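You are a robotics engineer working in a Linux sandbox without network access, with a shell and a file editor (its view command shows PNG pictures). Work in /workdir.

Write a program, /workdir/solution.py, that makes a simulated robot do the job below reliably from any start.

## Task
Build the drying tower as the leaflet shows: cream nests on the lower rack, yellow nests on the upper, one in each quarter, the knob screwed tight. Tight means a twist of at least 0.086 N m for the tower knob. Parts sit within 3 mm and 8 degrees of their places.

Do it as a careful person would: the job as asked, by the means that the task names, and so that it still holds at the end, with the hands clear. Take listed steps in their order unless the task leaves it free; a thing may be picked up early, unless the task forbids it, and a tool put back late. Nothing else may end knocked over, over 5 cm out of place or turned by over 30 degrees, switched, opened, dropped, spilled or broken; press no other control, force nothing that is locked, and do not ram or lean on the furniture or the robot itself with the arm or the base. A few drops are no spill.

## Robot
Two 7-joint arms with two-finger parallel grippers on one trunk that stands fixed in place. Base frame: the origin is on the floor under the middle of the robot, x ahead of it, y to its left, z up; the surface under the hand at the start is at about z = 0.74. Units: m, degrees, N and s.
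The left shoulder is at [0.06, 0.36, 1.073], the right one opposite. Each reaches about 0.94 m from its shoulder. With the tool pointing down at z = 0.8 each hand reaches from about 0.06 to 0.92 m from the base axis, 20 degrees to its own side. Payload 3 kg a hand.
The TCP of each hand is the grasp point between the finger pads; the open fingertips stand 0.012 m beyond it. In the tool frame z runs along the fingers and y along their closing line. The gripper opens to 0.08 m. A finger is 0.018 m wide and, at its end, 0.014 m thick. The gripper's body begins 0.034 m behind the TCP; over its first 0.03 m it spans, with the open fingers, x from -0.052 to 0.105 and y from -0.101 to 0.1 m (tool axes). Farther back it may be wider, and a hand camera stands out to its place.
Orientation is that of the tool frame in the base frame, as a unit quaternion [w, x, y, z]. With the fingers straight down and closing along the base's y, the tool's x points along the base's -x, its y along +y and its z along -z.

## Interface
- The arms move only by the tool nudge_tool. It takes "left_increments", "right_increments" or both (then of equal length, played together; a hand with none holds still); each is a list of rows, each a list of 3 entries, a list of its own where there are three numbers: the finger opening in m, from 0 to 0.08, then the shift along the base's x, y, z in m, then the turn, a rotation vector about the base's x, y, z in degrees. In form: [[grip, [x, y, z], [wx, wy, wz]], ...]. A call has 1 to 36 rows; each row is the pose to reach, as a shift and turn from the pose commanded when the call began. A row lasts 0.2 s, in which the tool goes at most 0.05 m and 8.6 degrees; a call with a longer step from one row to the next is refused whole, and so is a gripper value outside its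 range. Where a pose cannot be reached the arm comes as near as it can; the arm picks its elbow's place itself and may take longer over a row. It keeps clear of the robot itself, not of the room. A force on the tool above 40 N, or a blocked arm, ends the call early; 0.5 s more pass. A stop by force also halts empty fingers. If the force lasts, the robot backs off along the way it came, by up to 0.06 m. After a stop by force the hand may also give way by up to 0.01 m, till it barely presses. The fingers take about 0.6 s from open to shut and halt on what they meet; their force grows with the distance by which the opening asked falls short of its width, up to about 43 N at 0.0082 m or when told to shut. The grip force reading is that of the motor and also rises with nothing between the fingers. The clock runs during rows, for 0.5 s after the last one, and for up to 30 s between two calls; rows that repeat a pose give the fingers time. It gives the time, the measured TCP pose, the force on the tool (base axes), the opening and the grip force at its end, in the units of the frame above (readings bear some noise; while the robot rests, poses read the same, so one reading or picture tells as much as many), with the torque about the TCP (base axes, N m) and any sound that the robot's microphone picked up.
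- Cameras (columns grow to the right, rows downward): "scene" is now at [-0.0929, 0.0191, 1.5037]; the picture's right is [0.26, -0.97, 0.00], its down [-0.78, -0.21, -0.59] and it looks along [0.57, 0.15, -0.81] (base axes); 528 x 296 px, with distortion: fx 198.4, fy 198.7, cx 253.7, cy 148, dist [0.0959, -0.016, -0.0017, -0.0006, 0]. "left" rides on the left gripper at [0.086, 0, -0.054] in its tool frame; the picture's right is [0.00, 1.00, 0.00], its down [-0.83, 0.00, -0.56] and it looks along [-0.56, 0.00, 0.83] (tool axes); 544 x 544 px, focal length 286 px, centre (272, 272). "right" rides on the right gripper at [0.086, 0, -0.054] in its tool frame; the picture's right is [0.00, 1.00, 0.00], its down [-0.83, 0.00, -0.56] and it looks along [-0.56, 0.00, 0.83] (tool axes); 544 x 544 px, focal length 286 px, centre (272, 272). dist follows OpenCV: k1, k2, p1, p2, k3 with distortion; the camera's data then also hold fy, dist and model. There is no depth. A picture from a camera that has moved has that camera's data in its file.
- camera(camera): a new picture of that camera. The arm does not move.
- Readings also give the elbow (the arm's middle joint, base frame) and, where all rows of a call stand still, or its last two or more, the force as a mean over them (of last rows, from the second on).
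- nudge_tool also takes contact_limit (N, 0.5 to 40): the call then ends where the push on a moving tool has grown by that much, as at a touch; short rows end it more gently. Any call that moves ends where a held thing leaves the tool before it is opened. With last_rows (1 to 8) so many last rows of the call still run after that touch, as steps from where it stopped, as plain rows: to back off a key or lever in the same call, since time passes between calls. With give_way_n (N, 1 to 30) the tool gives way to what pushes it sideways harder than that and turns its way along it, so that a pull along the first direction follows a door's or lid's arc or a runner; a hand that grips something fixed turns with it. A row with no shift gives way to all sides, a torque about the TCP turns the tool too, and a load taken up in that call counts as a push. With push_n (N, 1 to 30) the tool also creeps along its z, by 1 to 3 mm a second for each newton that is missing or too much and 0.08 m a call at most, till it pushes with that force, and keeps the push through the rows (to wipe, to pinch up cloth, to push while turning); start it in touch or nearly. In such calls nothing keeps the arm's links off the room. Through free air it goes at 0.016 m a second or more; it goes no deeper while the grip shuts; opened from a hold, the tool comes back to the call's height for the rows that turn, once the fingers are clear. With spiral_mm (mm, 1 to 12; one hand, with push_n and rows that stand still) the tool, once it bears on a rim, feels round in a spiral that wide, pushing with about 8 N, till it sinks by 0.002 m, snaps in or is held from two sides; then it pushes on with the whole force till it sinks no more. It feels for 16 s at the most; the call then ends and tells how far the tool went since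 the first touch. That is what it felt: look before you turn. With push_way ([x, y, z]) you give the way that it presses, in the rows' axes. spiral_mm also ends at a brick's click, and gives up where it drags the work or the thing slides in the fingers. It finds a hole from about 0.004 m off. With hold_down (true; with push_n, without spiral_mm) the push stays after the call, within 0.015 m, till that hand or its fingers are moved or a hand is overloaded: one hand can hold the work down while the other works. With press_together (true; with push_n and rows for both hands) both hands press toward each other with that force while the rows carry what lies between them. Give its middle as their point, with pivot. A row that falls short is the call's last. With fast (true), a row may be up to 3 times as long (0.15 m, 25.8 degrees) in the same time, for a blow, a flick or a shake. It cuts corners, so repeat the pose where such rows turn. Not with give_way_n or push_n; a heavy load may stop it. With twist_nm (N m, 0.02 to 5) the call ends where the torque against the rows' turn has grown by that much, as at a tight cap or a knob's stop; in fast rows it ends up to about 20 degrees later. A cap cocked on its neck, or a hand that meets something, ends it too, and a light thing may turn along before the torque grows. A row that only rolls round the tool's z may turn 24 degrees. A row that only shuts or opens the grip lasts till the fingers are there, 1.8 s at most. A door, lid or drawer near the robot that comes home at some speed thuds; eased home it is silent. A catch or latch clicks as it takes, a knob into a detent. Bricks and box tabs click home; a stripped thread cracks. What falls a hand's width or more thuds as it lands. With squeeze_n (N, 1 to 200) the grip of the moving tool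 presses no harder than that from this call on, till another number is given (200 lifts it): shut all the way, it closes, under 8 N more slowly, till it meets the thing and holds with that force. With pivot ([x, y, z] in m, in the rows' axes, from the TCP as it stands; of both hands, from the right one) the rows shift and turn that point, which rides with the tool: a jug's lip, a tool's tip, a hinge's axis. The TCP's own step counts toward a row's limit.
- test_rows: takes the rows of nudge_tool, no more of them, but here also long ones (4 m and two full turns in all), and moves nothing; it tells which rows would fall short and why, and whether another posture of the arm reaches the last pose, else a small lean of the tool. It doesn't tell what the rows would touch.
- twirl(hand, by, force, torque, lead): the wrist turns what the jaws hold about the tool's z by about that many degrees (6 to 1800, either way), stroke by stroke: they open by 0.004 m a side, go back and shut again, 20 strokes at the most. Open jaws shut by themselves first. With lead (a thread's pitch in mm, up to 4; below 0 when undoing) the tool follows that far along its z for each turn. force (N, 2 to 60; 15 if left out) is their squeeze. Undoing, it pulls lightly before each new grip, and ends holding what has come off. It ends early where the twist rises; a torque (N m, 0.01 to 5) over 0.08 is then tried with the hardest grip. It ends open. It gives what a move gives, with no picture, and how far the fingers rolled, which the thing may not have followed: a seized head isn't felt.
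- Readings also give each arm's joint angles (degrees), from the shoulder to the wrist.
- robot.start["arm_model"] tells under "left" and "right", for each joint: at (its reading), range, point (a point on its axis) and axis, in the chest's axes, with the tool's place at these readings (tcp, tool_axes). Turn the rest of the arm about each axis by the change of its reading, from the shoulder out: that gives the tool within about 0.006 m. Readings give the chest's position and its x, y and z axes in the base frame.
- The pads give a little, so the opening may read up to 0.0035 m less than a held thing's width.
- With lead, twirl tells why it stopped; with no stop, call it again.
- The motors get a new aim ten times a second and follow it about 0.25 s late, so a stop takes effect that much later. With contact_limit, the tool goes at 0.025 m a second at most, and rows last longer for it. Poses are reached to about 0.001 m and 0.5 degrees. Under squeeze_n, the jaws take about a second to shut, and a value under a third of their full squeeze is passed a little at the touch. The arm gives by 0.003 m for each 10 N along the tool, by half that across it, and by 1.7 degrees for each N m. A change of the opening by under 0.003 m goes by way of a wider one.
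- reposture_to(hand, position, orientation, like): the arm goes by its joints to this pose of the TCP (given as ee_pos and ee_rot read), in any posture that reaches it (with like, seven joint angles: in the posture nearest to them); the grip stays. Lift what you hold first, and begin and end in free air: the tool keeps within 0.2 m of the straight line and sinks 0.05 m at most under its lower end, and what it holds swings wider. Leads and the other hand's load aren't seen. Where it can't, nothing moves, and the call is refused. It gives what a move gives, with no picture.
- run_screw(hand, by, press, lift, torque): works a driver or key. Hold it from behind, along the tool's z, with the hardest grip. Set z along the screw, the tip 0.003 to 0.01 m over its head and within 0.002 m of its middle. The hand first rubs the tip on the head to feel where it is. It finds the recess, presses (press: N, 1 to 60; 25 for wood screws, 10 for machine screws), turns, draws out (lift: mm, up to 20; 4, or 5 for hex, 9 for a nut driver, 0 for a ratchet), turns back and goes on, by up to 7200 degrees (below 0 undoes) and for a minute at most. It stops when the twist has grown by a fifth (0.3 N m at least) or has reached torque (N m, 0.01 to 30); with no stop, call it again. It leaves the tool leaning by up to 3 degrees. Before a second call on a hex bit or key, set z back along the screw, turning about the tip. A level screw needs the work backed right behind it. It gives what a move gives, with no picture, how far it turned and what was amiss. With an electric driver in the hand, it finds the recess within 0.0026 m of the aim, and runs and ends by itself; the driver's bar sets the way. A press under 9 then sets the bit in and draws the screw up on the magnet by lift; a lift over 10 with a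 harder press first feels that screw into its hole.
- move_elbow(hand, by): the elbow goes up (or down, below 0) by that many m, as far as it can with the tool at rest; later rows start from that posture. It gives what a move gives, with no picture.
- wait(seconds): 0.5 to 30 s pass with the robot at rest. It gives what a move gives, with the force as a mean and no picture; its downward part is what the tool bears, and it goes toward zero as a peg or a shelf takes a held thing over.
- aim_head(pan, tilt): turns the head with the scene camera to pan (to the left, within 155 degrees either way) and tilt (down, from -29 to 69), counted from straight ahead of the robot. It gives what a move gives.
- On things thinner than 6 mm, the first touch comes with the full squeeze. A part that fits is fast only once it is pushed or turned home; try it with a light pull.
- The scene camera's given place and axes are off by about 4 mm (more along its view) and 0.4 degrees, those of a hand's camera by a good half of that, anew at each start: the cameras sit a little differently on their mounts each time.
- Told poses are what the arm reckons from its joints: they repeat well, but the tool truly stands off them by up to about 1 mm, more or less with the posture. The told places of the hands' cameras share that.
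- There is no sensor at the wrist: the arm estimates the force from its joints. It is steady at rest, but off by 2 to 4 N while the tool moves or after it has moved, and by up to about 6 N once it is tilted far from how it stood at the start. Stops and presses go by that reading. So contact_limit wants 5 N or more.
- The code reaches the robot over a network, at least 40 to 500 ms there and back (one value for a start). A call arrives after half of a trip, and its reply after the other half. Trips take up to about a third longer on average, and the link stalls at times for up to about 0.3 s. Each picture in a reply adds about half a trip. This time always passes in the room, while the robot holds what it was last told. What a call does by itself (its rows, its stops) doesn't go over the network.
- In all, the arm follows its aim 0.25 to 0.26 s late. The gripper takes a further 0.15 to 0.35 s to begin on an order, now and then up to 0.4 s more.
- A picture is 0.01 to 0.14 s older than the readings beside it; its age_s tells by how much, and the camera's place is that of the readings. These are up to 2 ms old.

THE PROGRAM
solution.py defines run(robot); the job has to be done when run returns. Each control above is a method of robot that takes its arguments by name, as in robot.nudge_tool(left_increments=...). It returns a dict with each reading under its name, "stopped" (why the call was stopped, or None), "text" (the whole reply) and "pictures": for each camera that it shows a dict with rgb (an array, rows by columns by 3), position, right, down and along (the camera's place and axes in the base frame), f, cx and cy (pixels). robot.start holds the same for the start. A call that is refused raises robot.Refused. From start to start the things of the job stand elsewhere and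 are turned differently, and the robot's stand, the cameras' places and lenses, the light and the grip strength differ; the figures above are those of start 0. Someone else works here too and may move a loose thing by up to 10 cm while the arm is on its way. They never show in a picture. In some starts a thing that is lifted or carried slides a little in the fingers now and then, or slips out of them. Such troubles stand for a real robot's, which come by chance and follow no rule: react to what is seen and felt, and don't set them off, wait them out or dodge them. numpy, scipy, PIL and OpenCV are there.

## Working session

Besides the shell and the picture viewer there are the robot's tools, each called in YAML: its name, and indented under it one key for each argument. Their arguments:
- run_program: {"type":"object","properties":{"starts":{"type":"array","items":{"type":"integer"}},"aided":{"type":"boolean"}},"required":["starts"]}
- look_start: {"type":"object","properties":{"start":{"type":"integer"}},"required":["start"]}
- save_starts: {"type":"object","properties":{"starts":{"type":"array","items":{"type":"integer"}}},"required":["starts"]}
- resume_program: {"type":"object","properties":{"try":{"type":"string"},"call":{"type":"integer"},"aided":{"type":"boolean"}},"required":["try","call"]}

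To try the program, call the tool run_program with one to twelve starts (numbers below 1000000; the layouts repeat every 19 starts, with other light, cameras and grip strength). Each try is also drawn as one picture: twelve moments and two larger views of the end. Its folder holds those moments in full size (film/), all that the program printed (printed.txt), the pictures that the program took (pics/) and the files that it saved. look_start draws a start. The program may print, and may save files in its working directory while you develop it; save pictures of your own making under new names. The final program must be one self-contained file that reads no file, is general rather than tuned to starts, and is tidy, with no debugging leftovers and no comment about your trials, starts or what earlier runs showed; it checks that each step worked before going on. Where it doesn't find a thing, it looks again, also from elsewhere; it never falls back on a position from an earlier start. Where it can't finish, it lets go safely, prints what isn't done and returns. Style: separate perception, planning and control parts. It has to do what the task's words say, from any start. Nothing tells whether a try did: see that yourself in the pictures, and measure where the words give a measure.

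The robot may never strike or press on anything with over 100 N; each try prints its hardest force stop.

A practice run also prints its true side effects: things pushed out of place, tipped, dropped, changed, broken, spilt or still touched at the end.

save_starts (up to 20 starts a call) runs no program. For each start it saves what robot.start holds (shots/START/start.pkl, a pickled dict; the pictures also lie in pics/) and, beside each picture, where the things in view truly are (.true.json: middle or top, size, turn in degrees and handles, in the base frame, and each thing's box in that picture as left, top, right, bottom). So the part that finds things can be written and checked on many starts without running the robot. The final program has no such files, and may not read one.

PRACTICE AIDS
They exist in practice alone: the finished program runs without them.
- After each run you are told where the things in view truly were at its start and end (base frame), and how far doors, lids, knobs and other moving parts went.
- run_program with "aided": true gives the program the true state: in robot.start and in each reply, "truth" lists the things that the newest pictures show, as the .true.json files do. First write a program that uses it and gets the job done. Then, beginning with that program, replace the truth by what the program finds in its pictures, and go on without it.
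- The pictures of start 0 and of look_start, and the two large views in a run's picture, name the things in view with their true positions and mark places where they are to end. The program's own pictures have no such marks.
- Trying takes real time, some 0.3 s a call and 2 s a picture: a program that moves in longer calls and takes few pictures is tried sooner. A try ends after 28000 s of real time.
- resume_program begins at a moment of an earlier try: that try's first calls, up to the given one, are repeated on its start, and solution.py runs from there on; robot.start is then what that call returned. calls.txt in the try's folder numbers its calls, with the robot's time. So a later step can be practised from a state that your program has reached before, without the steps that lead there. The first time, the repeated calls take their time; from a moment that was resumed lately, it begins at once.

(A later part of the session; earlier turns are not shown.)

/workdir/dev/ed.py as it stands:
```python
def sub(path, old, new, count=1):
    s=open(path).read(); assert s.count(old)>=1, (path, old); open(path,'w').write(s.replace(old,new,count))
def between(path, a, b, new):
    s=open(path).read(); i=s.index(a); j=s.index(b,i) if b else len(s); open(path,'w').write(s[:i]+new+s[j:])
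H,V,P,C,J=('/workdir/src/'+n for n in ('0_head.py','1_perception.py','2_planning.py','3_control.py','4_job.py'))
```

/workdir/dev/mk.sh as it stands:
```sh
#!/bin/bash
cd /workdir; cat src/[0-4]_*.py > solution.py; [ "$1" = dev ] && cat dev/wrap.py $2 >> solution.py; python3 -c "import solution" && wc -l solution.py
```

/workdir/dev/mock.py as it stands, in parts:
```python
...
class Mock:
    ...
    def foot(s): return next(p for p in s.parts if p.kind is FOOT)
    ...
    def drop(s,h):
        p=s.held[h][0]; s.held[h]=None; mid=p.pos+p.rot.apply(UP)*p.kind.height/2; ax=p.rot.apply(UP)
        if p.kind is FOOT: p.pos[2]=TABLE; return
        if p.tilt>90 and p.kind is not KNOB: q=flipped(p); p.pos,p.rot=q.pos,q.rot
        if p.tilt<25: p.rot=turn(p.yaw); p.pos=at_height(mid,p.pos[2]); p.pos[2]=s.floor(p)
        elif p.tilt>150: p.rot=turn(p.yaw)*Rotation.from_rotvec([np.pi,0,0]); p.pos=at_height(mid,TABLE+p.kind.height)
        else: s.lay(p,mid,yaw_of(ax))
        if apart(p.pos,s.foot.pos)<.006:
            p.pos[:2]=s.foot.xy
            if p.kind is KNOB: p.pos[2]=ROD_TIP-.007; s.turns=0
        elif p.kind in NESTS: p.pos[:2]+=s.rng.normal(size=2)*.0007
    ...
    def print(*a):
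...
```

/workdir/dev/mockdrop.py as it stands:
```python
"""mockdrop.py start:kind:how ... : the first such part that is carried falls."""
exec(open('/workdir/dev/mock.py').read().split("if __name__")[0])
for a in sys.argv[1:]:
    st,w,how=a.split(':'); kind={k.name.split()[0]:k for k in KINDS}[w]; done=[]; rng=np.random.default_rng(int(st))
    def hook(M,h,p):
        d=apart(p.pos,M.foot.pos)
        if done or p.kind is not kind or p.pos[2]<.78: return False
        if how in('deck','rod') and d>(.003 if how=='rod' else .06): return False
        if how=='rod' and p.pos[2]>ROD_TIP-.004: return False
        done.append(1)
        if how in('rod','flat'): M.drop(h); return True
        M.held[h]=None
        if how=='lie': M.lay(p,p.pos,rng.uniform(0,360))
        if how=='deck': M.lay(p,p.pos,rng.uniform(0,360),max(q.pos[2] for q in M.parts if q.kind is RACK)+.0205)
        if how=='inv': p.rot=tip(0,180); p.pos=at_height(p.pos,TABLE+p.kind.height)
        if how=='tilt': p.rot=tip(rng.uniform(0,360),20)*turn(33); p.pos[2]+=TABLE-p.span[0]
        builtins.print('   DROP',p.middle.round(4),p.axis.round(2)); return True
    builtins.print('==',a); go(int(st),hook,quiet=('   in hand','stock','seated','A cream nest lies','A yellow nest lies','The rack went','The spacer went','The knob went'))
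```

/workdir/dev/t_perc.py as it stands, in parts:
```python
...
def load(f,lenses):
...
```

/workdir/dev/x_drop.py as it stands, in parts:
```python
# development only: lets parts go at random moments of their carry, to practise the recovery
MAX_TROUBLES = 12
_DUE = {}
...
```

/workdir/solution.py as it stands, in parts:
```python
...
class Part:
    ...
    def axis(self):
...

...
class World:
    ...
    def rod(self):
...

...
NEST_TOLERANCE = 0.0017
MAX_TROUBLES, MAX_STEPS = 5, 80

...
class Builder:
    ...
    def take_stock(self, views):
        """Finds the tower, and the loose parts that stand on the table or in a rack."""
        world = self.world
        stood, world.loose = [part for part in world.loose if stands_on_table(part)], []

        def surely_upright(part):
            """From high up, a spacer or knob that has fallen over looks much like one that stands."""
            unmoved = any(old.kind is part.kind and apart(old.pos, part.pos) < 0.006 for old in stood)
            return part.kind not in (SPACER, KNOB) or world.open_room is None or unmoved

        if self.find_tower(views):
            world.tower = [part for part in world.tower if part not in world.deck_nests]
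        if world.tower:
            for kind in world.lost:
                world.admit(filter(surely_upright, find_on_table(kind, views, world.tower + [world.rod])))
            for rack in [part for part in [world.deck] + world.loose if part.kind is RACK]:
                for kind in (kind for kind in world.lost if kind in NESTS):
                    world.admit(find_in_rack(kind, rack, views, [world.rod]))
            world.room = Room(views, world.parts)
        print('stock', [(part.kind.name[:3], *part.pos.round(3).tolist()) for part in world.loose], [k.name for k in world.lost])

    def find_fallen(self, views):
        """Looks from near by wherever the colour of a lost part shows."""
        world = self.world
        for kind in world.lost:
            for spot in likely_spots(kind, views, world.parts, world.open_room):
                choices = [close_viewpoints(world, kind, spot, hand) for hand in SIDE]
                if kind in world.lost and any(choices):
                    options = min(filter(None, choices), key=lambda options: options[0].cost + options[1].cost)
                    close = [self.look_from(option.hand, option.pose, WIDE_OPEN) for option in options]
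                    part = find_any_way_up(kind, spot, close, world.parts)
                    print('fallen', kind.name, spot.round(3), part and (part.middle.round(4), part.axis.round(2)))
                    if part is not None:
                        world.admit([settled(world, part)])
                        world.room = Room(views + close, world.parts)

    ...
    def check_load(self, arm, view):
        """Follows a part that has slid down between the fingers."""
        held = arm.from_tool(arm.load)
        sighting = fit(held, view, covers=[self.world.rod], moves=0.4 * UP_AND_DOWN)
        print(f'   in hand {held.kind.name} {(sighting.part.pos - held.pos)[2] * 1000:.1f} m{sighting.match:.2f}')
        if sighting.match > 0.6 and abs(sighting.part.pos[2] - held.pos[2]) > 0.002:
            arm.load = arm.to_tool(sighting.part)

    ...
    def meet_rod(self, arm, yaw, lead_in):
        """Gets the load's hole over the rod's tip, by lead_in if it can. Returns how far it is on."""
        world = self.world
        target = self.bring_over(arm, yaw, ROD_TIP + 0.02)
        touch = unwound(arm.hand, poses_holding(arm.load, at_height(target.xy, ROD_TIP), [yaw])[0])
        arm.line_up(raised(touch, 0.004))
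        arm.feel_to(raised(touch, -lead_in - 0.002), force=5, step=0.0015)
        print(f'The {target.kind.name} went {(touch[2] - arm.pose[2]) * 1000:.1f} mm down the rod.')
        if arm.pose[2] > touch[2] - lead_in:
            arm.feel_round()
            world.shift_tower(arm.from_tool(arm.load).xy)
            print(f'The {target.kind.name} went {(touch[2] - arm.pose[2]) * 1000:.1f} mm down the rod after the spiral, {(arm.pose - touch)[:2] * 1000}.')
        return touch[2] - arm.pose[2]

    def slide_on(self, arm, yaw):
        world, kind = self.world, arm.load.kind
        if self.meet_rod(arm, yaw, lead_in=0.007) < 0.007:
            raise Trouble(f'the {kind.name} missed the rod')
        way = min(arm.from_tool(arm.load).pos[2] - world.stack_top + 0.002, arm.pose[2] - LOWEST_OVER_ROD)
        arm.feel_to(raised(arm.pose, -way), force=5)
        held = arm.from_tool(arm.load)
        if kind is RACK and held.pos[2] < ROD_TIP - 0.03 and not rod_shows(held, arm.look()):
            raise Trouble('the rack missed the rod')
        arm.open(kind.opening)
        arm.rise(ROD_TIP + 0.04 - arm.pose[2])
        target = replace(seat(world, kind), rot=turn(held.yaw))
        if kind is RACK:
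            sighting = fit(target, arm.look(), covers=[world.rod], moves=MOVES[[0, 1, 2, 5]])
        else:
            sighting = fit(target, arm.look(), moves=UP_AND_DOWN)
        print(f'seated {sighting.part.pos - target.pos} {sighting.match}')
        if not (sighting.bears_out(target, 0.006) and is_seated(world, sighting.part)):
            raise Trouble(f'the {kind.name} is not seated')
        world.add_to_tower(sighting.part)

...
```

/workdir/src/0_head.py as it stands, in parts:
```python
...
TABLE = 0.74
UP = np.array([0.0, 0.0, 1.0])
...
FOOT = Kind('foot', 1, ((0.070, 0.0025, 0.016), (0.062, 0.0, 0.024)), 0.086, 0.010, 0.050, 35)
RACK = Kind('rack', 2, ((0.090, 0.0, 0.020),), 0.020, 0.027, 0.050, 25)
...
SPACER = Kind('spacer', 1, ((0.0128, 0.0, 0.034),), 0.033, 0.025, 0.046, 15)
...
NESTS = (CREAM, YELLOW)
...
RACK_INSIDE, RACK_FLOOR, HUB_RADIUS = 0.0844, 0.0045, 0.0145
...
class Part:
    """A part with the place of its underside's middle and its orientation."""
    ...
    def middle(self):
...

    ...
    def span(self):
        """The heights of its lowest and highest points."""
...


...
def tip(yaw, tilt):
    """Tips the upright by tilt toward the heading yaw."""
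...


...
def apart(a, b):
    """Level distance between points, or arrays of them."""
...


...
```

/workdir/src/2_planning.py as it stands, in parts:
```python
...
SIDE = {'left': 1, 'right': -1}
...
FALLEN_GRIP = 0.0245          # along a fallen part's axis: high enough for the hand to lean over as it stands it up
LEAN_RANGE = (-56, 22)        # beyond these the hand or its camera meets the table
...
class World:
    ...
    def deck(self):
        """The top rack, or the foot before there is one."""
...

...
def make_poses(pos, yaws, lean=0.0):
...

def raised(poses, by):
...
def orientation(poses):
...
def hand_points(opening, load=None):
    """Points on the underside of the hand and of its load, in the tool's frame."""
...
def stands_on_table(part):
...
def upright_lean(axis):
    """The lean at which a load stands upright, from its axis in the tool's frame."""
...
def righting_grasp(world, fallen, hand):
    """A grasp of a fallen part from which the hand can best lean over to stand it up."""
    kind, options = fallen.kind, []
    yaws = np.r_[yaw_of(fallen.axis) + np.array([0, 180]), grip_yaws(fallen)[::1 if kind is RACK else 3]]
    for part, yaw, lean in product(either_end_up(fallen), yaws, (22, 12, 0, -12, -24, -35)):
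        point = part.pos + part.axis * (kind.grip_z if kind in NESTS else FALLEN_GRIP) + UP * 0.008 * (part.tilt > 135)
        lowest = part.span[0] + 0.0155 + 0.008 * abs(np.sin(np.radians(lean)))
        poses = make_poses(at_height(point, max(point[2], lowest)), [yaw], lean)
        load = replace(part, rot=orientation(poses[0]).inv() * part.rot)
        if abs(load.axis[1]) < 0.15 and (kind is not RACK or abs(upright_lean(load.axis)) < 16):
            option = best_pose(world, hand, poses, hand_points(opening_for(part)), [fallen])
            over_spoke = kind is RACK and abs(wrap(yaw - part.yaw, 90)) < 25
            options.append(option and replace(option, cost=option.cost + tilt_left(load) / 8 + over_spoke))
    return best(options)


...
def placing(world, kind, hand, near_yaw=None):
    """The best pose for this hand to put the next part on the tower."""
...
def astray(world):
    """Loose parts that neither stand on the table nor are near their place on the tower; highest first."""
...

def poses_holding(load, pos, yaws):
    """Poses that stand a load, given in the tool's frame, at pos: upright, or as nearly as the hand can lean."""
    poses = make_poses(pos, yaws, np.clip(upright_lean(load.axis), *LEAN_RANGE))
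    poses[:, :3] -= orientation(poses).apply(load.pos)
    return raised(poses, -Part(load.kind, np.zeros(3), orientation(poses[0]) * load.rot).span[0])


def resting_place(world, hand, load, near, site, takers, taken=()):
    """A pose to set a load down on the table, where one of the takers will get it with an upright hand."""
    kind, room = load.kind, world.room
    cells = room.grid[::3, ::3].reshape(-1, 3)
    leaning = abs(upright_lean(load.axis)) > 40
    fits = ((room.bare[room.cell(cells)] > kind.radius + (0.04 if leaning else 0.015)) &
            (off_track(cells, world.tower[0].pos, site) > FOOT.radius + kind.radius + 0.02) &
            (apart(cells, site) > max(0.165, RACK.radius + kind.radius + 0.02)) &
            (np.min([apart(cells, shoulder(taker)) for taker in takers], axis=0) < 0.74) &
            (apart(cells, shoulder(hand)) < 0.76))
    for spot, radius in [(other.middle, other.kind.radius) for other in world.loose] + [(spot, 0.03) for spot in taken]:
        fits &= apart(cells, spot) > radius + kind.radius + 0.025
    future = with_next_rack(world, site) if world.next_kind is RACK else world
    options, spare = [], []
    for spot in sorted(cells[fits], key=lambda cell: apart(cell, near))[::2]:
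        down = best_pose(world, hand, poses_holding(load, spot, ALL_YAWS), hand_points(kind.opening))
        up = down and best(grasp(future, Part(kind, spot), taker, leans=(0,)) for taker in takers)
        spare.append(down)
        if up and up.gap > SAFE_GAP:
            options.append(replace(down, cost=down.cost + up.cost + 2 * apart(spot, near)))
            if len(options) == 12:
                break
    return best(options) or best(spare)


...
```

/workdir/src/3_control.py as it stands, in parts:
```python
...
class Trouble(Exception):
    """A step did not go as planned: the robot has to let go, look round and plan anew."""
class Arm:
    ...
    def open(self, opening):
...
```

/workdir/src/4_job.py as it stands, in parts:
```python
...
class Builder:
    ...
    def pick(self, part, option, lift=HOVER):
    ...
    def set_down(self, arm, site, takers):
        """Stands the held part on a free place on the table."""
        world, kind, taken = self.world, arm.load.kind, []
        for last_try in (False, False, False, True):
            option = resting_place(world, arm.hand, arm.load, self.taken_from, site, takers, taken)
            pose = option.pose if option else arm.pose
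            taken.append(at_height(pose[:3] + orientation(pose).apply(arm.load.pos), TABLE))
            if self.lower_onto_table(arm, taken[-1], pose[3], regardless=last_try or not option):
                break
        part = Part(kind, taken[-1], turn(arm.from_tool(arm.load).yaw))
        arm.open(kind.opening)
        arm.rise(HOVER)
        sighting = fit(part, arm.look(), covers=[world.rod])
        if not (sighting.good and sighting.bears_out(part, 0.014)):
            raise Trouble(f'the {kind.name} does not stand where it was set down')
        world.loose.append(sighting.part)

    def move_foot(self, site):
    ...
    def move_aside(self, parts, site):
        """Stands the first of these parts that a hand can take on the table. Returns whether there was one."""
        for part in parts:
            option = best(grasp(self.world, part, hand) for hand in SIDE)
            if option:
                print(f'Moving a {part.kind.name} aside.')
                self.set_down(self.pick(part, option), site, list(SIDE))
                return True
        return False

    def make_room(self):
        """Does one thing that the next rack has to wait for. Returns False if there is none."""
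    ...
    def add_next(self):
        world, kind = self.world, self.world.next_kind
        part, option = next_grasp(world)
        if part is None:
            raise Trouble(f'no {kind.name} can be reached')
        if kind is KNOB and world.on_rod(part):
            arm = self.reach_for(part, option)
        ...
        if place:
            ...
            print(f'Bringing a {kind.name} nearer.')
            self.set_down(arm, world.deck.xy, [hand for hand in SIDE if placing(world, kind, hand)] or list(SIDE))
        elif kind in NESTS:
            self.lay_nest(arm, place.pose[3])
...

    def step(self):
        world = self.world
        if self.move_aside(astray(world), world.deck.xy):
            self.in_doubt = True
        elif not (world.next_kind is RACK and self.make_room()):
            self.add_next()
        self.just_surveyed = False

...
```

```bash
cd /workdir && export OMP_NUM_THREADS=1 OPENBLAS_NUM_THREADS=1; python3 - <<'EOF'
exec(open('dev/ed.py').read())
sub('dev/mockdrop.py',"    st,w,how=a.split(':');","    st,w,how=a.split(':'); second=how[-1]=='2'; how=how.rstrip('2');")
sub('dev/mockdrop.py',"        if how in('deck','rod') and","        if second and not any(q.kind is SPACER and apart(q.pos,M.foot.pos)<.003 for q in M.parts): return False\n        if how in('deck','rod') and")
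EOF
(python3 dev/mockdrop.py 4:rack:rod2 7:knob:rod 3:spacer:lie > /tmp/f1.txt 2>&1 & python3 dev/mockdrop.py 5:rack:tilt2 2:cream:deck 9:rack:rod > /tmp/f2.txt 2>&1; wait); cat /tmp/f1.txt /tmp/f2.txt | cut -c1-200
```

```text
== 4:rack:rod2
  [29 65s] Moving the foot to where both hands can work on it.
  [179 313s] Trouble: the rack slipped out of the fingers.
  [196 346s] fallen rack [0.648 0.07  0.813] (array([0.64  , 0.07  , 0.8284]), array([0., 0., 1.]))
  [303 708s] The tower is built and its knob is tight.
4 13 ('nests max 1.5', [('foo', 0.74), ('rac', 0.818), ('rac', 0.764), ('spa', 0.784), ('kno', 0.838)]) 50s
== 7:knob:rod
  [248 443s] Bringing a yellow nest nearer.
  [293 522s] Trouble: the knob slipped out of the fingers.
  [312 561s] fallen knob [ 0.647 -0.086  0.856] (array([ 0.6419, -0.087 ,  0.8607]), array([0., 0., 1.]))
  [354 832s] The tower is built and its knob is tight.
7 13 ('nests max 1.6', [('foo', 0.74), ('rac', 0.818), ('rac', 0.764), ('spa', 0.784), ('kno', 0.838)]) 55s
== 3:spacer:lie
   DROP [0.408  0.123  0.7528] [0.86 0.51 0.  ]
  [140 255s] Trouble: the spacer slipped out of the fingers.
  [159 294s] fallen spacer [0.408 0.123 0.754] (array([0.408 , 0.123 , 0.7528]), array([0.86, 0.51, 0.  ]))
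  [178 330s] Moving a spacer aside.
  [392 892s] The tower is built and its knob is tight.
3 13 ('nests max 1.1', [('foo', 0.74), ('rac', 0.818), ('rac', 0.764), ('spa', 0.784), ('kno', 0.838)]) 61s
== 5:rack:tilt2
  [30 66s] Moving a yellow nest aside.
  [48 100s] Moving a spacer aside.
  [63 121s] Moving the foot to where both hands can work on it.
  [197 356s] Moving a knob aside.
   DROP [0.7932 0.3368 0.7802] [ 0.12 -0.32  0.94]
  [223 394s] Trouble: the rack slipped out of the fingers.
  [242 432s] fallen rack [0.797 0.344 0.779] (array([0.7932, 0.3369, 0.7805]), array([ 0.12, -0.32,  0.94]))
  [265 485s] Moving a rack aside.
  [411 762s] Bringing a yellow nest nearer.
  [461 1017s] The tower is built and its knob is tight.
5 13 ('nests max 1.6', [('foo', 0.74), ('rac', 0.764), ('rac', 0.818), ('spa', 0.784), ('kno', 0.838)]) 68s
== 2:cream:deck
   DROP [ 0.6142 -0.0448  0.81  ] [-0.07  1.    0.  ]
  [63 122s] Trouble: the cream nest slipped out of the fingers.
  [82 160s] fallen cream nest [ 0.616 -0.044  0.807] (array([ 0.614 , -0.0444,  0.8108]), array([ 0.07, -1.  ,  0.02]))
  [82 160s] Moving a cream nest aside.
  [96 182s] Trouble: the cream nest does not stand where it was set down.
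  [186 356s] Bringing a cream nest nearer.
  [217 418s] Trouble: no cream nest can be reached.
  [274 542s] Trouble: no cream nest can be reached.
  [331 665s] Trouble: no cream nest can be reached.
  [388 789s] Trouble: no cream nest can be reached.
  [391 797s] Not done: cream nest, spacer, rack, yellow nest, yellow nest, yellow nest, yellow nest, knob.
2 13 ('nests max 334.5', [('foo', 0.74), ('rac', 0.764)]) 221s
== 9:rack:rod
  [45 90s] Trouble: the rack slipped out of the fingers.
  [62 123s] fallen rack [0.55  0.049 0.772] (array([0.5481, 0.0469, 0.7745]), array([0., 0., 1.]))
  [158 284s] Moving a yellow nest aside.
  [324 748s] The tower is built and its knob is tight.
9 13 ('nests max 1.1', [('foo', 0.74), ('rac', 0.818), ('rac', 0.764), ('spa', 0.784), ('kno', 0.838)]) 51s
```

```bash
cd /workdir && export OMP_NUM_THREADS=1 OPENBLAS_NUM_THREADS=1; sed "s/quiet=('   in hand','stock',/quiet=('   in hand',/; s/builtins.print('==',a); go(/MAX_TROUBLES=2; builtins.print('==',a); M=go(/" dev/mockdrop.py > /tmp/md.py; echo "print=builtins.print; print([(p.middle.round(3),p.axis.round(2)) for p in M.parts if p.kind is CREAM])" >> /tmp/md.py; python3 /tmp/md.py 2:cream:deck | sed "s/('yel[^)]*), //g" | cut -c1-330
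```

```text
== 2:cream:deck
  [30 64s] stock [('rac', 0.668, 0.262, 0.74), ('rac', 0.444, 0.195, 0.74), ('cre', 0.631, -0.21, 0.74), ('cre', 0.349, -0.223, 0.74), ('cre', 0.433, -0.368, 0.74), ('cre', 0.352, -0.118, 0.74), ('spa', 0.606, 0.139, 0.74), ('kno', 0.461, -0.051, 0.74)] []
   DROP [ 0.6142 -0.0448  0.81  ] [-0.07  1.    0.  ]
  [63 122s] Trouble: the cream nest slipped out of the fingers.
  [76 146s] stock [('rac', 0.668, 0.262, 0.74), ('cre', 0.631, -0.21, 0.74), ('cre', 0.349, -0.223, 0.74), ('cre', 0.433, -0.368, 0.74), ('spa', 0.606, 0.139, 0.74), ('kno', 0.461, -0.051, 0.74)] ['cream nest']
  [82 160s] fallen cream nest [ 0.616 -0.044  0.807] (array([ 0.614 , -0.0444,  0.8108]), array([ 0.07, -1.  ,  0.02]))
  [82 160s] Moving a cream nest aside.
  [96 182s] Trouble: the cream nest does not stand where it was set down.
  [107 205s] stock [('rac', 0.668, 0.262, 0.74), ('cre', 0.631, -0.21, 0.74), ('cre', 0.349, -0.223, 0.74), ('cre', 0.433, -0.368, 0.74), ('spa', 0.606, 0.139, 0.74), ('kno', 0.461, -0.051, 0.74)] ['cream nest']
  [122 240s] stock [('rac', 0.668, 0.262, 0.74), ('cre', 0.631, -0.21, 0.74), ('cre', 0.349, -0.223, 0.74), ('cre', 0.433, -0.368, 0.74), ('spa', 0.606, 0.139, 0.74), ('kno', 0.461, -0.051, 0.74)] ['cream nest']
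  [137 271s] stock [('rac', 0.668, 0.262, 0.74), ('cre', 0.631, -0.21, 0.74), ('cre', 0.349, -0.223, 0.74), ('cre', 0.433, -0.368, 0.74), ('spa', 0.606, 0.139, 0.74), ('kno', 0.461, -0.051, 0.74)] ['cream nest']
  [186 356s] Bringing a cream nest nearer.
  [217 418s] Trouble: no cream nest can be reached.
  [220 426s] Not done: cream nest, spacer, rack, yellow nest, yellow nest, yellow nest, yellow nest, knob.
2 13 ('nests max 334.5', [('foo', 0.74), ('rac', 0.764)]) 78s
[(array([ 0.614, -0.099,  0.776]), array([0., 0., 1.])), (array([ 0.615, -0.048,  0.748]), array([0., 0., 1.])), (array([ 0.614, -0.024,  0.776]), array([0., 0., 1.])), (array([ 0.69 , -0.024,  0.776]), array([0., 0., 1.]))]
```

```bash
cd /workdir && export OMP_NUM_THREADS=1 OPENBLAS_NUM_THREADS=1; python3 - <<'EOF'
exec(open('dev/ed.py').read())
between(P,"def poses_holding(","def resting_place(",'''def setting_lean(load):
    """The lean at which a load stands most nearly upright, and still comes down before the hand does."""
    points = hand_points(load.kind.opening)
    for lean in np.linspace(np.clip(upright_lean(load.axis), *LEAN_RANGE), 0, 12):
        rot = orientation(np.array([0, 0, 0, 0, lean]))
        if rot.apply(points)[:, 2].min() > Part(load.kind, rot.apply(load.pos), rot * load.rot).span[0] + 0.0022:
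            break
    return lean


def poses_holding(load, pos, yaws):
    """Poses that stand a load, given in the tool's frame, at pos: upright, or as nearly as the hand can lean."""
    poses = make_poses(pos, yaws, setting_lean(load))
    poses[:, :3] -= orientation(poses).apply(load.pos)
    return raised(poses, -Part(load.kind, np.zeros(3), orientation(poses[0]) * load.rot).span[0])


''')
sub(P,"(kind.grip_z if kind in NESTS else FALLEN_GRIP)","(kind.grip_z + 0.002 if kind in NESTS else FALLEN_GRIP)")
sub('dev/mock.py',"if p.tilt<25:","if p.tilt<(65 if p.kind in NESTS else 25):")
sub('dev/mockdrop.py',"        if how=='inv':","        if how=='deck' and kind in NESTS and int(st)%2: p.rot=tip(rng.uniform(0,360),28); p.pos[2]+=max(q.pos[2] for q in M.parts if q.kind is RACK)+RACK_FLOOR-p.span[0]\n        if how=='inv':")
EOF
(python3 dev/mockdrop.py 2:cream:deck 7:cream:deck 3:spacer:lie > /tmp/f1.txt 2>&1 & python3 dev/mockdrop.py 5:yellow:deck 6:cream:tilt 9:knob:lie > /tmp/f2.txt 2>&1; wait); cat /tmp/f1.txt /tmp/f2.txt | cut -c1-200
```

```text
== 2:cream:deck
   DROP [ 0.6142 -0.0448  0.81  ] [-0.07  1.    0.  ]
  [63 122s] Trouble: the cream nest slipped out of the fingers.
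  [82 160s] fallen cream nest [ 0.616 -0.044  0.807] (array([ 0.614 , -0.0444,  0.8108]), array([ 0.07, -1.  ,  0.02]))
  [82 160s] Moving a cream nest aside.
  [178 334s] Bringing a cream nest nearer.
  [323 594s] Bringing a yellow nest nearer.
  [376 861s] The tower is built and its knob is tight.
2 13 ('nests max 1.7', [('foo', 0.74), ('rac', 0.764), ('rac', 0.818), ('spa', 0.784), ('kno', 0.838)]) 57s
== 7:cream:deck
   DROP [ 0.6914 -0.1232  0.7864] [ 0.37 -0.28  0.88]
  [63 120s] Trouble: the cream nest slipped out of the fingers.
  [90 174s] Bringing a cream nest nearer.
  [322 745s] The tower is built and its knob is tight.
7 13 ('nests max 1.6', [('foo', 0.74), ('rac', 0.818), ('rac', 0.764), ('spa', 0.784), ('kno', 0.838)]) 50s
== 3:spacer:lie
   DROP [0.408  0.123  0.7528] [0.86 0.51 0.  ]
  [140 255s] Trouble: the spacer slipped out of the fingers.
  [159 294s] fallen spacer [0.408 0.123 0.754] (array([0.408 , 0.123 , 0.7528]), array([0.86, 0.51, 0.  ]))
  [178 330s] Moving a spacer aside.
  [392 892s] The tower is built and its knob is tight.
3 13 ('nests max 1.1', [('foo', 0.74), ('rac', 0.818), ('rac', 0.764), ('spa', 0.784), ('kno', 0.838)]) 49s
== 5:yellow:deck
  [30 66s] Moving a yellow nest aside.
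  [48 100s] Moving a spacer aside.
  [63 121s] Moving the foot to where both hands can work on it.
  [197 356s] Moving a knob aside.
   DROP [0.6251 0.0133 0.8404] [ 0.17 -0.44  0.88]
  [242 424s] Trouble: the yellow nest slipped out of the fingers.
  [355 629s] Bringing a yellow nest nearer.
  [405 888s] The tower is built and its knob is tight.
5 13 ('nests max 1.6', [('foo', 0.74), ('rac', 0.764), ('rac', 0.818), ('spa', 0.784), ('kno', 0.838)]) 52s
== 6:cream:tilt
  [30 66s] Moving a yellow nest aside.
   DROP [ 0.4523 -0.1007  0.7554] [-0.33 -0.08  0.94]
  [80 156s] Trouble: the cream nest slipped out of the fingers.
  [208 375s] Moving a yellow nest aside.
  [348 788s] The tower is built and its knob is tight.
6 13 ('nests max 1.1', [('foo', 0.74), ('rac', 0.818), ('rac', 0.764), ('spa', 0.784), ('kno', 0.838)]) 48s
== 9:knob:lie
  [149 269s] Moving a yellow nest aside.
   DROP [0.391 0.133 0.757] [ 0.69 -0.73  0.  ]
  [300 532s] Trouble: the knob slipped out of the fingers.
  [317 565s] fallen knob [0.392 0.131 0.758] (array([0.3911, 0.1331, 0.7568]), array([ 0.69, -0.73,  0.  ]))
  [317 565s] Moving a knob aside.
  [366 947s] Trouble: the knob is not screwed home.
  [433 1098s] Trouble: no knob can be reached.
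  [502 1254s] Trouble: no knob can be reached.
  [571 1410s] Trouble: no knob can be reached.
  [640 1566s] Trouble: no knob can be reached.
  [643 1575s] Not done: knob.
9 13 ('nests max 1.1', [('foo', 0.74), ('rac', 0.818), ('rac', 0.764), ('spa', 0.784)]) 142s
```

```bash
cd /workdir && export OMP_NUM_THREADS=1 OPENBLAS_NUM_THREADS=1; python3 - <<'EOF'
exec(open('dev/ed.py').read())
sub('dev/mock.py',"        if p.kind is FOOT: p.pos[2]=TABLE; return\n","        if p.kind is FOOT: p.pos[2]=TABLE; return\n        if p.tilt>3: builtins.print('   let go at tilt %.0f'%p.tilt,p.kind.name,p.middle.round(3),'low %.3f'%p.span[0],'lean %.0f'%np.degrees(np.arccos(-s.r[h].apply(UP)[2])))\n")
EOF
sed "s/quiet=('   in hand','stock',/quiet=(/; s/builtins.print('==',a); go(/MAX_TROUBLES=1; builtins.print('==',a); M=go(/;s/,'The knob went'//" dev/mockdrop.py > /tmp/md.py; echo "print=builtins.print; print([(p.middle.round(3),p.axis.round(2)) for p in M.parts if p.kind in (KNOB,FOOT)])" >> /tmp/md.py; python3 /tmp/md.py 9:knob:lie | sed "s/('yel[^)]*), //g" | cut -c1-230 | tail -16
```

```text
  [282 500s]    in hand yellow nest -0.1 m1.00
   DROP [0.391 0.133 0.757] [ 0.69 -0.73  0.  ]
  [300 532s] Trouble: the knob slipped out of the fingers.
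  [312 555s] stock [] ['knob']
  [317 565s] fallen knob [0.392 0.131 0.758] (array([0.3911, 0.1331, 0.7568]), array([ 0.69, -0.73,  0.  ]))
  [317 565s] Moving a knob aside.
  [328 587s]    in hand knob 0.3 m0.99
   let go at tilt 56 knob [0.37  0.173 0.756] low 0.738 lean 22
  [344 618s] stock [('kno', 0.368, 0.177, 0.74)] []
  [356 640s]    in hand knob -2.1 m0.83
  [358 643s] The knob went 6.0 mm down the rod.
   let go at tilt 90 knob [0.546 0.04  0.864] low 0.847 lean 0
  [366 947s] Trouble: the knob is not screwed home.
  [367 951s] Not done: knob.
9 13 ('nests max 1.1', [('foo', 0.74), ('rac', 0.818), ('rac', 0.764), ('spa', 0.784)]) 53s
[(array([0.548, 0.047, 0.752]), array([0., 0., 1.])), (array([0.546, 0.04 , 0.757]), array([-0.34,  0.94,  0.  ]))]
```

```bash
cd /workdir && export OMP_NUM_THREADS=1 OPENBLAS_NUM_THREADS=1; python3 - <<'EOF'
exec(open('dev/ed.py').read())
sub(J,'''        """Stands the held part on a free place on the table."""''','''        """Stands the held part on a free place on the table. Returns it as it is seen there."""''')
sub(J,'''            raise Trouble(f'the {kind.name} does not stand where it was set down')
        world.loose.append(sighting.part)
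''','''            raise Trouble(f'the {kind.name} does not stand where it was set down')
        return sighting.part
''')
sub(J,'''                self.set_down(self.pick(part, option), site, list(SIDE))
                return True
''','''                put = self.set_down(self.pick(part, option), site, list(SIDE))
                if stands_on_table(part):
                    self.world.loose.append(put)
                else:      # it takes a closer look to tell whether a fallen part stands again
                    self.in_doubt = True
                return True
''')
sub(J,'''            self.set_down(arm, world.deck.xy, [hand for hand in SIDE if placing(world, kind, hand)] or list(SIDE))
''','''            takers = [hand for hand in SIDE if placing(world, kind, hand)] or list(SIDE)
            world.loose.append(self.set_down(arm, world.deck.xy, takers))
''')
sub(J,'''        if self.move_aside(astray(world), world.deck.xy):
            self.in_doubt = True
        elif not (world.next_kind is RACK and self.make_room()):
            self.add_next()
''','''        tidied = self.move_aside(astray(world), world.deck.xy) or (world.next_kind is RACK and self.make_room())
        if not tidied:
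            self.add_next()
''')
EOF
(python3 dev/mockdrop.py 9:knob:lie 1:knob:inv  > /tmp/f1.txt 2>&1 & python3 dev/mockdrop.py 12:spacer:lie 16:knob:lie 17:spacer:deck > /tmp/f2.txt 2>&1; wait); cat /tmp/f1.txt /tmp/f2.txt | cut -c1-200
```

```text
== 9:knob:lie
  [149 269s] Moving a yellow nest aside.
   DROP [0.391 0.133 0.757] [ 0.69 -0.73  0.  ]
  [300 532s] Trouble: the knob slipped out of the fingers.
  [317 565s] fallen knob [0.392 0.131 0.758] (array([0.3911, 0.1331, 0.7568]), array([ 0.69, -0.73,  0.  ]))
  [317 565s] Moving a knob aside.
   let go at tilt 56 knob [0.37  0.173 0.756] low 0.738 lean 22
  [350 632s] fallen knob [0.369 0.176 0.761] (array([0.3703, 0.173 , 0.7568]), array([-0.34,  0.94, -0.  ]))
  [350 632s] Moving a knob aside.
   let go at tilt 22 knob [0.381 0.163 0.758] low 0.738 lean 56
  [381 695s] fallen knob [0.381 0.163 0.762] (array([0.3805, 0.1631, 0.7569]), array([0., 0., 1.]))
  [402 905s] The tower is built and its knob is tight.
9 13 ('nests max 1.1', [('foo', 0.74), ('rac', 0.818), ('rac', 0.764), ('spa', 0.784), ('kno', 0.838)]) 73s
== 1:knob:inv
  [151 276s] Moving a knob aside.
   DROP [ 0.535 -0.002  0.757] [ 0.  0. -1.]
  [160 288s] Trouble: the knob slipped out of the fingers.
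  [179 327s] fallen knob [ 0.534 -0.003  0.756] (array([ 0.535 , -0.002 ,  0.7568]), array([-0.  , -0.01, -1.  ]))
  [206 399s] Moving a knob aside.
   let go at tilt 107 knob [ 0.445 -0.053  0.758] low 0.738 lean 51
  [221 426s] Trouble: the knob does not stand where it was set down.
  [238 464s] fallen knob [ 0.446 -0.051  0.76 ] (array([ 0.4455, -0.0526,  0.7568]), array([ 0.65,  0.76, -0.01]))
  [265 534s] Moving a knob aside.
   let go at tilt 33 knob [ 0.437 -0.056  0.758] low 0.738 lean 22
  [298 598s] fallen knob [ 0.435 -0.054  0.761] (array([ 0.4365, -0.0558,  0.7568]), array([0.17, 0.98, 0.01]))
  [322 657s] Moving a knob aside.
   let go at tilt 33 knob [ 0.436 -0.071  0.758] low 0.738 lean 22
  [355 721s] fallen knob [ 0.437 -0.067  0.757] (array([ 0.4364, -0.071 ,  0.7568]), array([0.17, 0.99, 0.01]))
  [379 780s] Moving a knob aside.
   let go at tilt 33 knob [ 0.436 -0.086  0.758] low 0.738 lean 22
  [412 844s] fallen knob [ 0.436 -0.083  0.76 ] (array([ 0.4366, -0.0862,  0.7569]), array([0.16, 0.99, 0.01]))
  [437 907s] Moving a knob aside.
   let go at tilt 12 knob [ 0.436 -0.107  0.757] low 0.738 lean 56
  [467 964s] fallen knob [ 0.436 -0.106  0.763] (array([ 0.4357, -0.1067,  0.7568]), array([0., 0., 1.]))
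  [502 1044s] Bringing a rack nearer.
  [637 1447s] The tower is built and its knob is tight.
1 13 ('nests max 1.7', [('foo', 0.74), ('rac', 0.818), ('rac', 0.764), ('spa', 0.784), ('kno', 0.838)]) 144s
== 12:spacer:lie
   DROP [ 0.548  -0.091   0.7528] [-0.01  1.    0.  ]
  [138 252s] Trouble: the spacer slipped out of the fingers.
  [155 285s] fallen spacer [ 0.546 -0.09   0.756] (array([ 0.548 , -0.091 ,  0.7528]), array([ 0., -1.,  0.]))
  [155 285s] Moving a spacer aside.
   let go at tilt 168 spacer [ 0.552 -0.139  0.757] low 0.738 lean 56
  [187 349s] fallen spacer [ 0.55  -0.139  0.758] (array([ 0.5517, -0.1387,  0.757 ]), array([0., 0., 1.]))
  [272 489s] Bringing a yellow nest nearer.
  [307 547s] Bringing a yellow nest nearer.
  [358 808s] The tower is built and its knob is tight.
12 13 ('nests max 1.1', [('foo', 0.74), ('rac', 0.764), ('rac', 0.818), ('spa', 0.784), ('kno', 0.838)]) 53s
== 16:knob:lie
  [117 211s] Bringing a cream nest nearer.
  [163 293s] Moving a yellow nest aside.
   DROP [ 0.462 -0.057  0.757] [-0.91 -0.41  0.  ]
  [292 516s] Trouble: the knob slipped out of the fingers.
  [309 550s] fallen knob [ 0.459 -0.059  0.758] (array([ 0.462 , -0.0569,  0.7568]), array([-0.91, -0.41,  0.01]))
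  [331 600s] Moving a knob aside.
   let go at tilt 12 knob [ 0.421 -0.062  0.757] low 0.738 lean 56
  [364 668s] fallen knob [ 0.422 -0.061  0.758] (array([ 0.4212, -0.062 ,  0.7568]), array([0., 0., 1.]))
  [406 924s] The tower is built and its knob is tight.
16 13 ('nests max 1.7', [('foo', 0.74), ('rac', 0.764), ('rac', 0.818), ('spa', 0.784), ('kno', 0.838)]) 72s
== 17:spacer:deck
  [29 65s] Moving a spacer aside.
  [45 90s] Moving the foot to where both hands can work on it.
   DROP [0.6467 0.0192 0.7973] [ 0.56 -0.83  0.  ]
  [172 305s] Trouble: the spacer slipped out of the fingers.
  [191 342s] fallen spacer [0.647 0.019 0.797] (array([0.6469, 0.0192, 0.7971]), array([-0.57,  0.82,  0.01]))
  [191 342s] Moving a spacer aside.
   let go at tilt 167 spacer [ 0.498 -0.003  0.758] low 0.738 lean 56
  [221 400s] fallen spacer [ 0.497 -0.002  0.76 ] (array([ 0.4977, -0.0028,  0.757 ]), array([0., 0., 1.]))
  [269 507s] Moving a yellow nest aside.
  [406 907s] The tower is built and its knob is tight.
17 13 ('nests max 1.6', [('foo', 0.74), ('rac', 0.818), ('rac', 0.764), ('spa', 0.784), ('kno', 0.838)]) 64s
```

```bash
cd /workdir && export OMP_NUM_THREADS=1 OPENBLAS_NUM_THREADS=1; python3 - <<'EOF'
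import re
exec(open('dev/ed.py').read())
s=open(J).read()
for pat in ("print('stock'","print('fallen'","print(f'   in hand","print(f'The {target.kind.name} went","print(f'seated"):
    s,n=re.subn(r'\n *'+re.escape(pat)+r'[^\n]*','',s); print(pat,n)
s=s.replace("MAX_TROUBLES, MAX_STEPS = 5, 80","MAX_TROUBLES, MAX_STEPS = 12, 80")
open(J,'w').write(s)
EOF
cat >> dev/wrap.py <<'EOF'
def _after(owner, name, say):
    inner = getattr(owner, name) if owner else globals()[name]
    def outer(*a, **k):
        r = inner(*a, **k); say(r, *a); return r
    setattr(owner, name, outer) if owner else globals().update({name: outer})
_after(Builder, 'take_stock', lambda r, b, *_: print('stock', [(p.kind.name[:3], *p.pos.round(3).tolist()) for p in b.world.loose], [k.name for k in b.world.lost]))
_after(None, 'find_any_way_up', lambda p, kind, spot, *_: print('fallen', kind.name, spot.round(3), p and (p.middle.round(4), p.axis.round(2))))
_after(Builder, 'meet_rod', lambda r, b, arm, *_: print(f'The {arm.load.kind.name} went {r * 1000:.1f} mm down the rod.'))
_after(Arm, 'feel_round', lambda *_: print('SPIRAL'))
EOF
grep -n "print(" src/*.py; awk 'length>120{print FILENAME": "FNR": "length}' src/*.py; sed -i 's/^MAX_TROUBLES = 12$/MAX_TROUBLES = 10/' dev/x_drop.py; dev/mk.sh dev dev/x_drop.py; python3 -m pyflakes solution.py 2>&1 | head
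```

```text
print('stock' 1
print('fallen' 1
print(f'   in hand 1
print(f'The {target.kind.name} went 2
print(f'seated 2
src/4_job.py:76:                print(f'The {hand} camera could not be checked against the table.')
src/4_job.py:260:            print('The foot met something on its way.')
src/4_job.py:310:        print(f'A {nest.kind.name} lies {miss * 1000:.1f} mm from its place.')
src/4_job.py:371:                print(f'Moving a {part.kind.name} aside.')
src/4_job.py:387:            print('Moving the foot to where both hands can work on it.')
src/4_job.py:414:            print(f'Bringing a {kind.name} nearer.')
src/4_job.py:452:        print(f'Trouble: {trouble}.')
src/4_job.py:486:    print(f'Not done: {", ".join(left)}.' if left else 'The tower is built and its knob is tight.')
src/1_perception.py: 45: 122
src/2_planning.py: 328: 127
1917 solution.py
python3.13: No module named pyflakes
```

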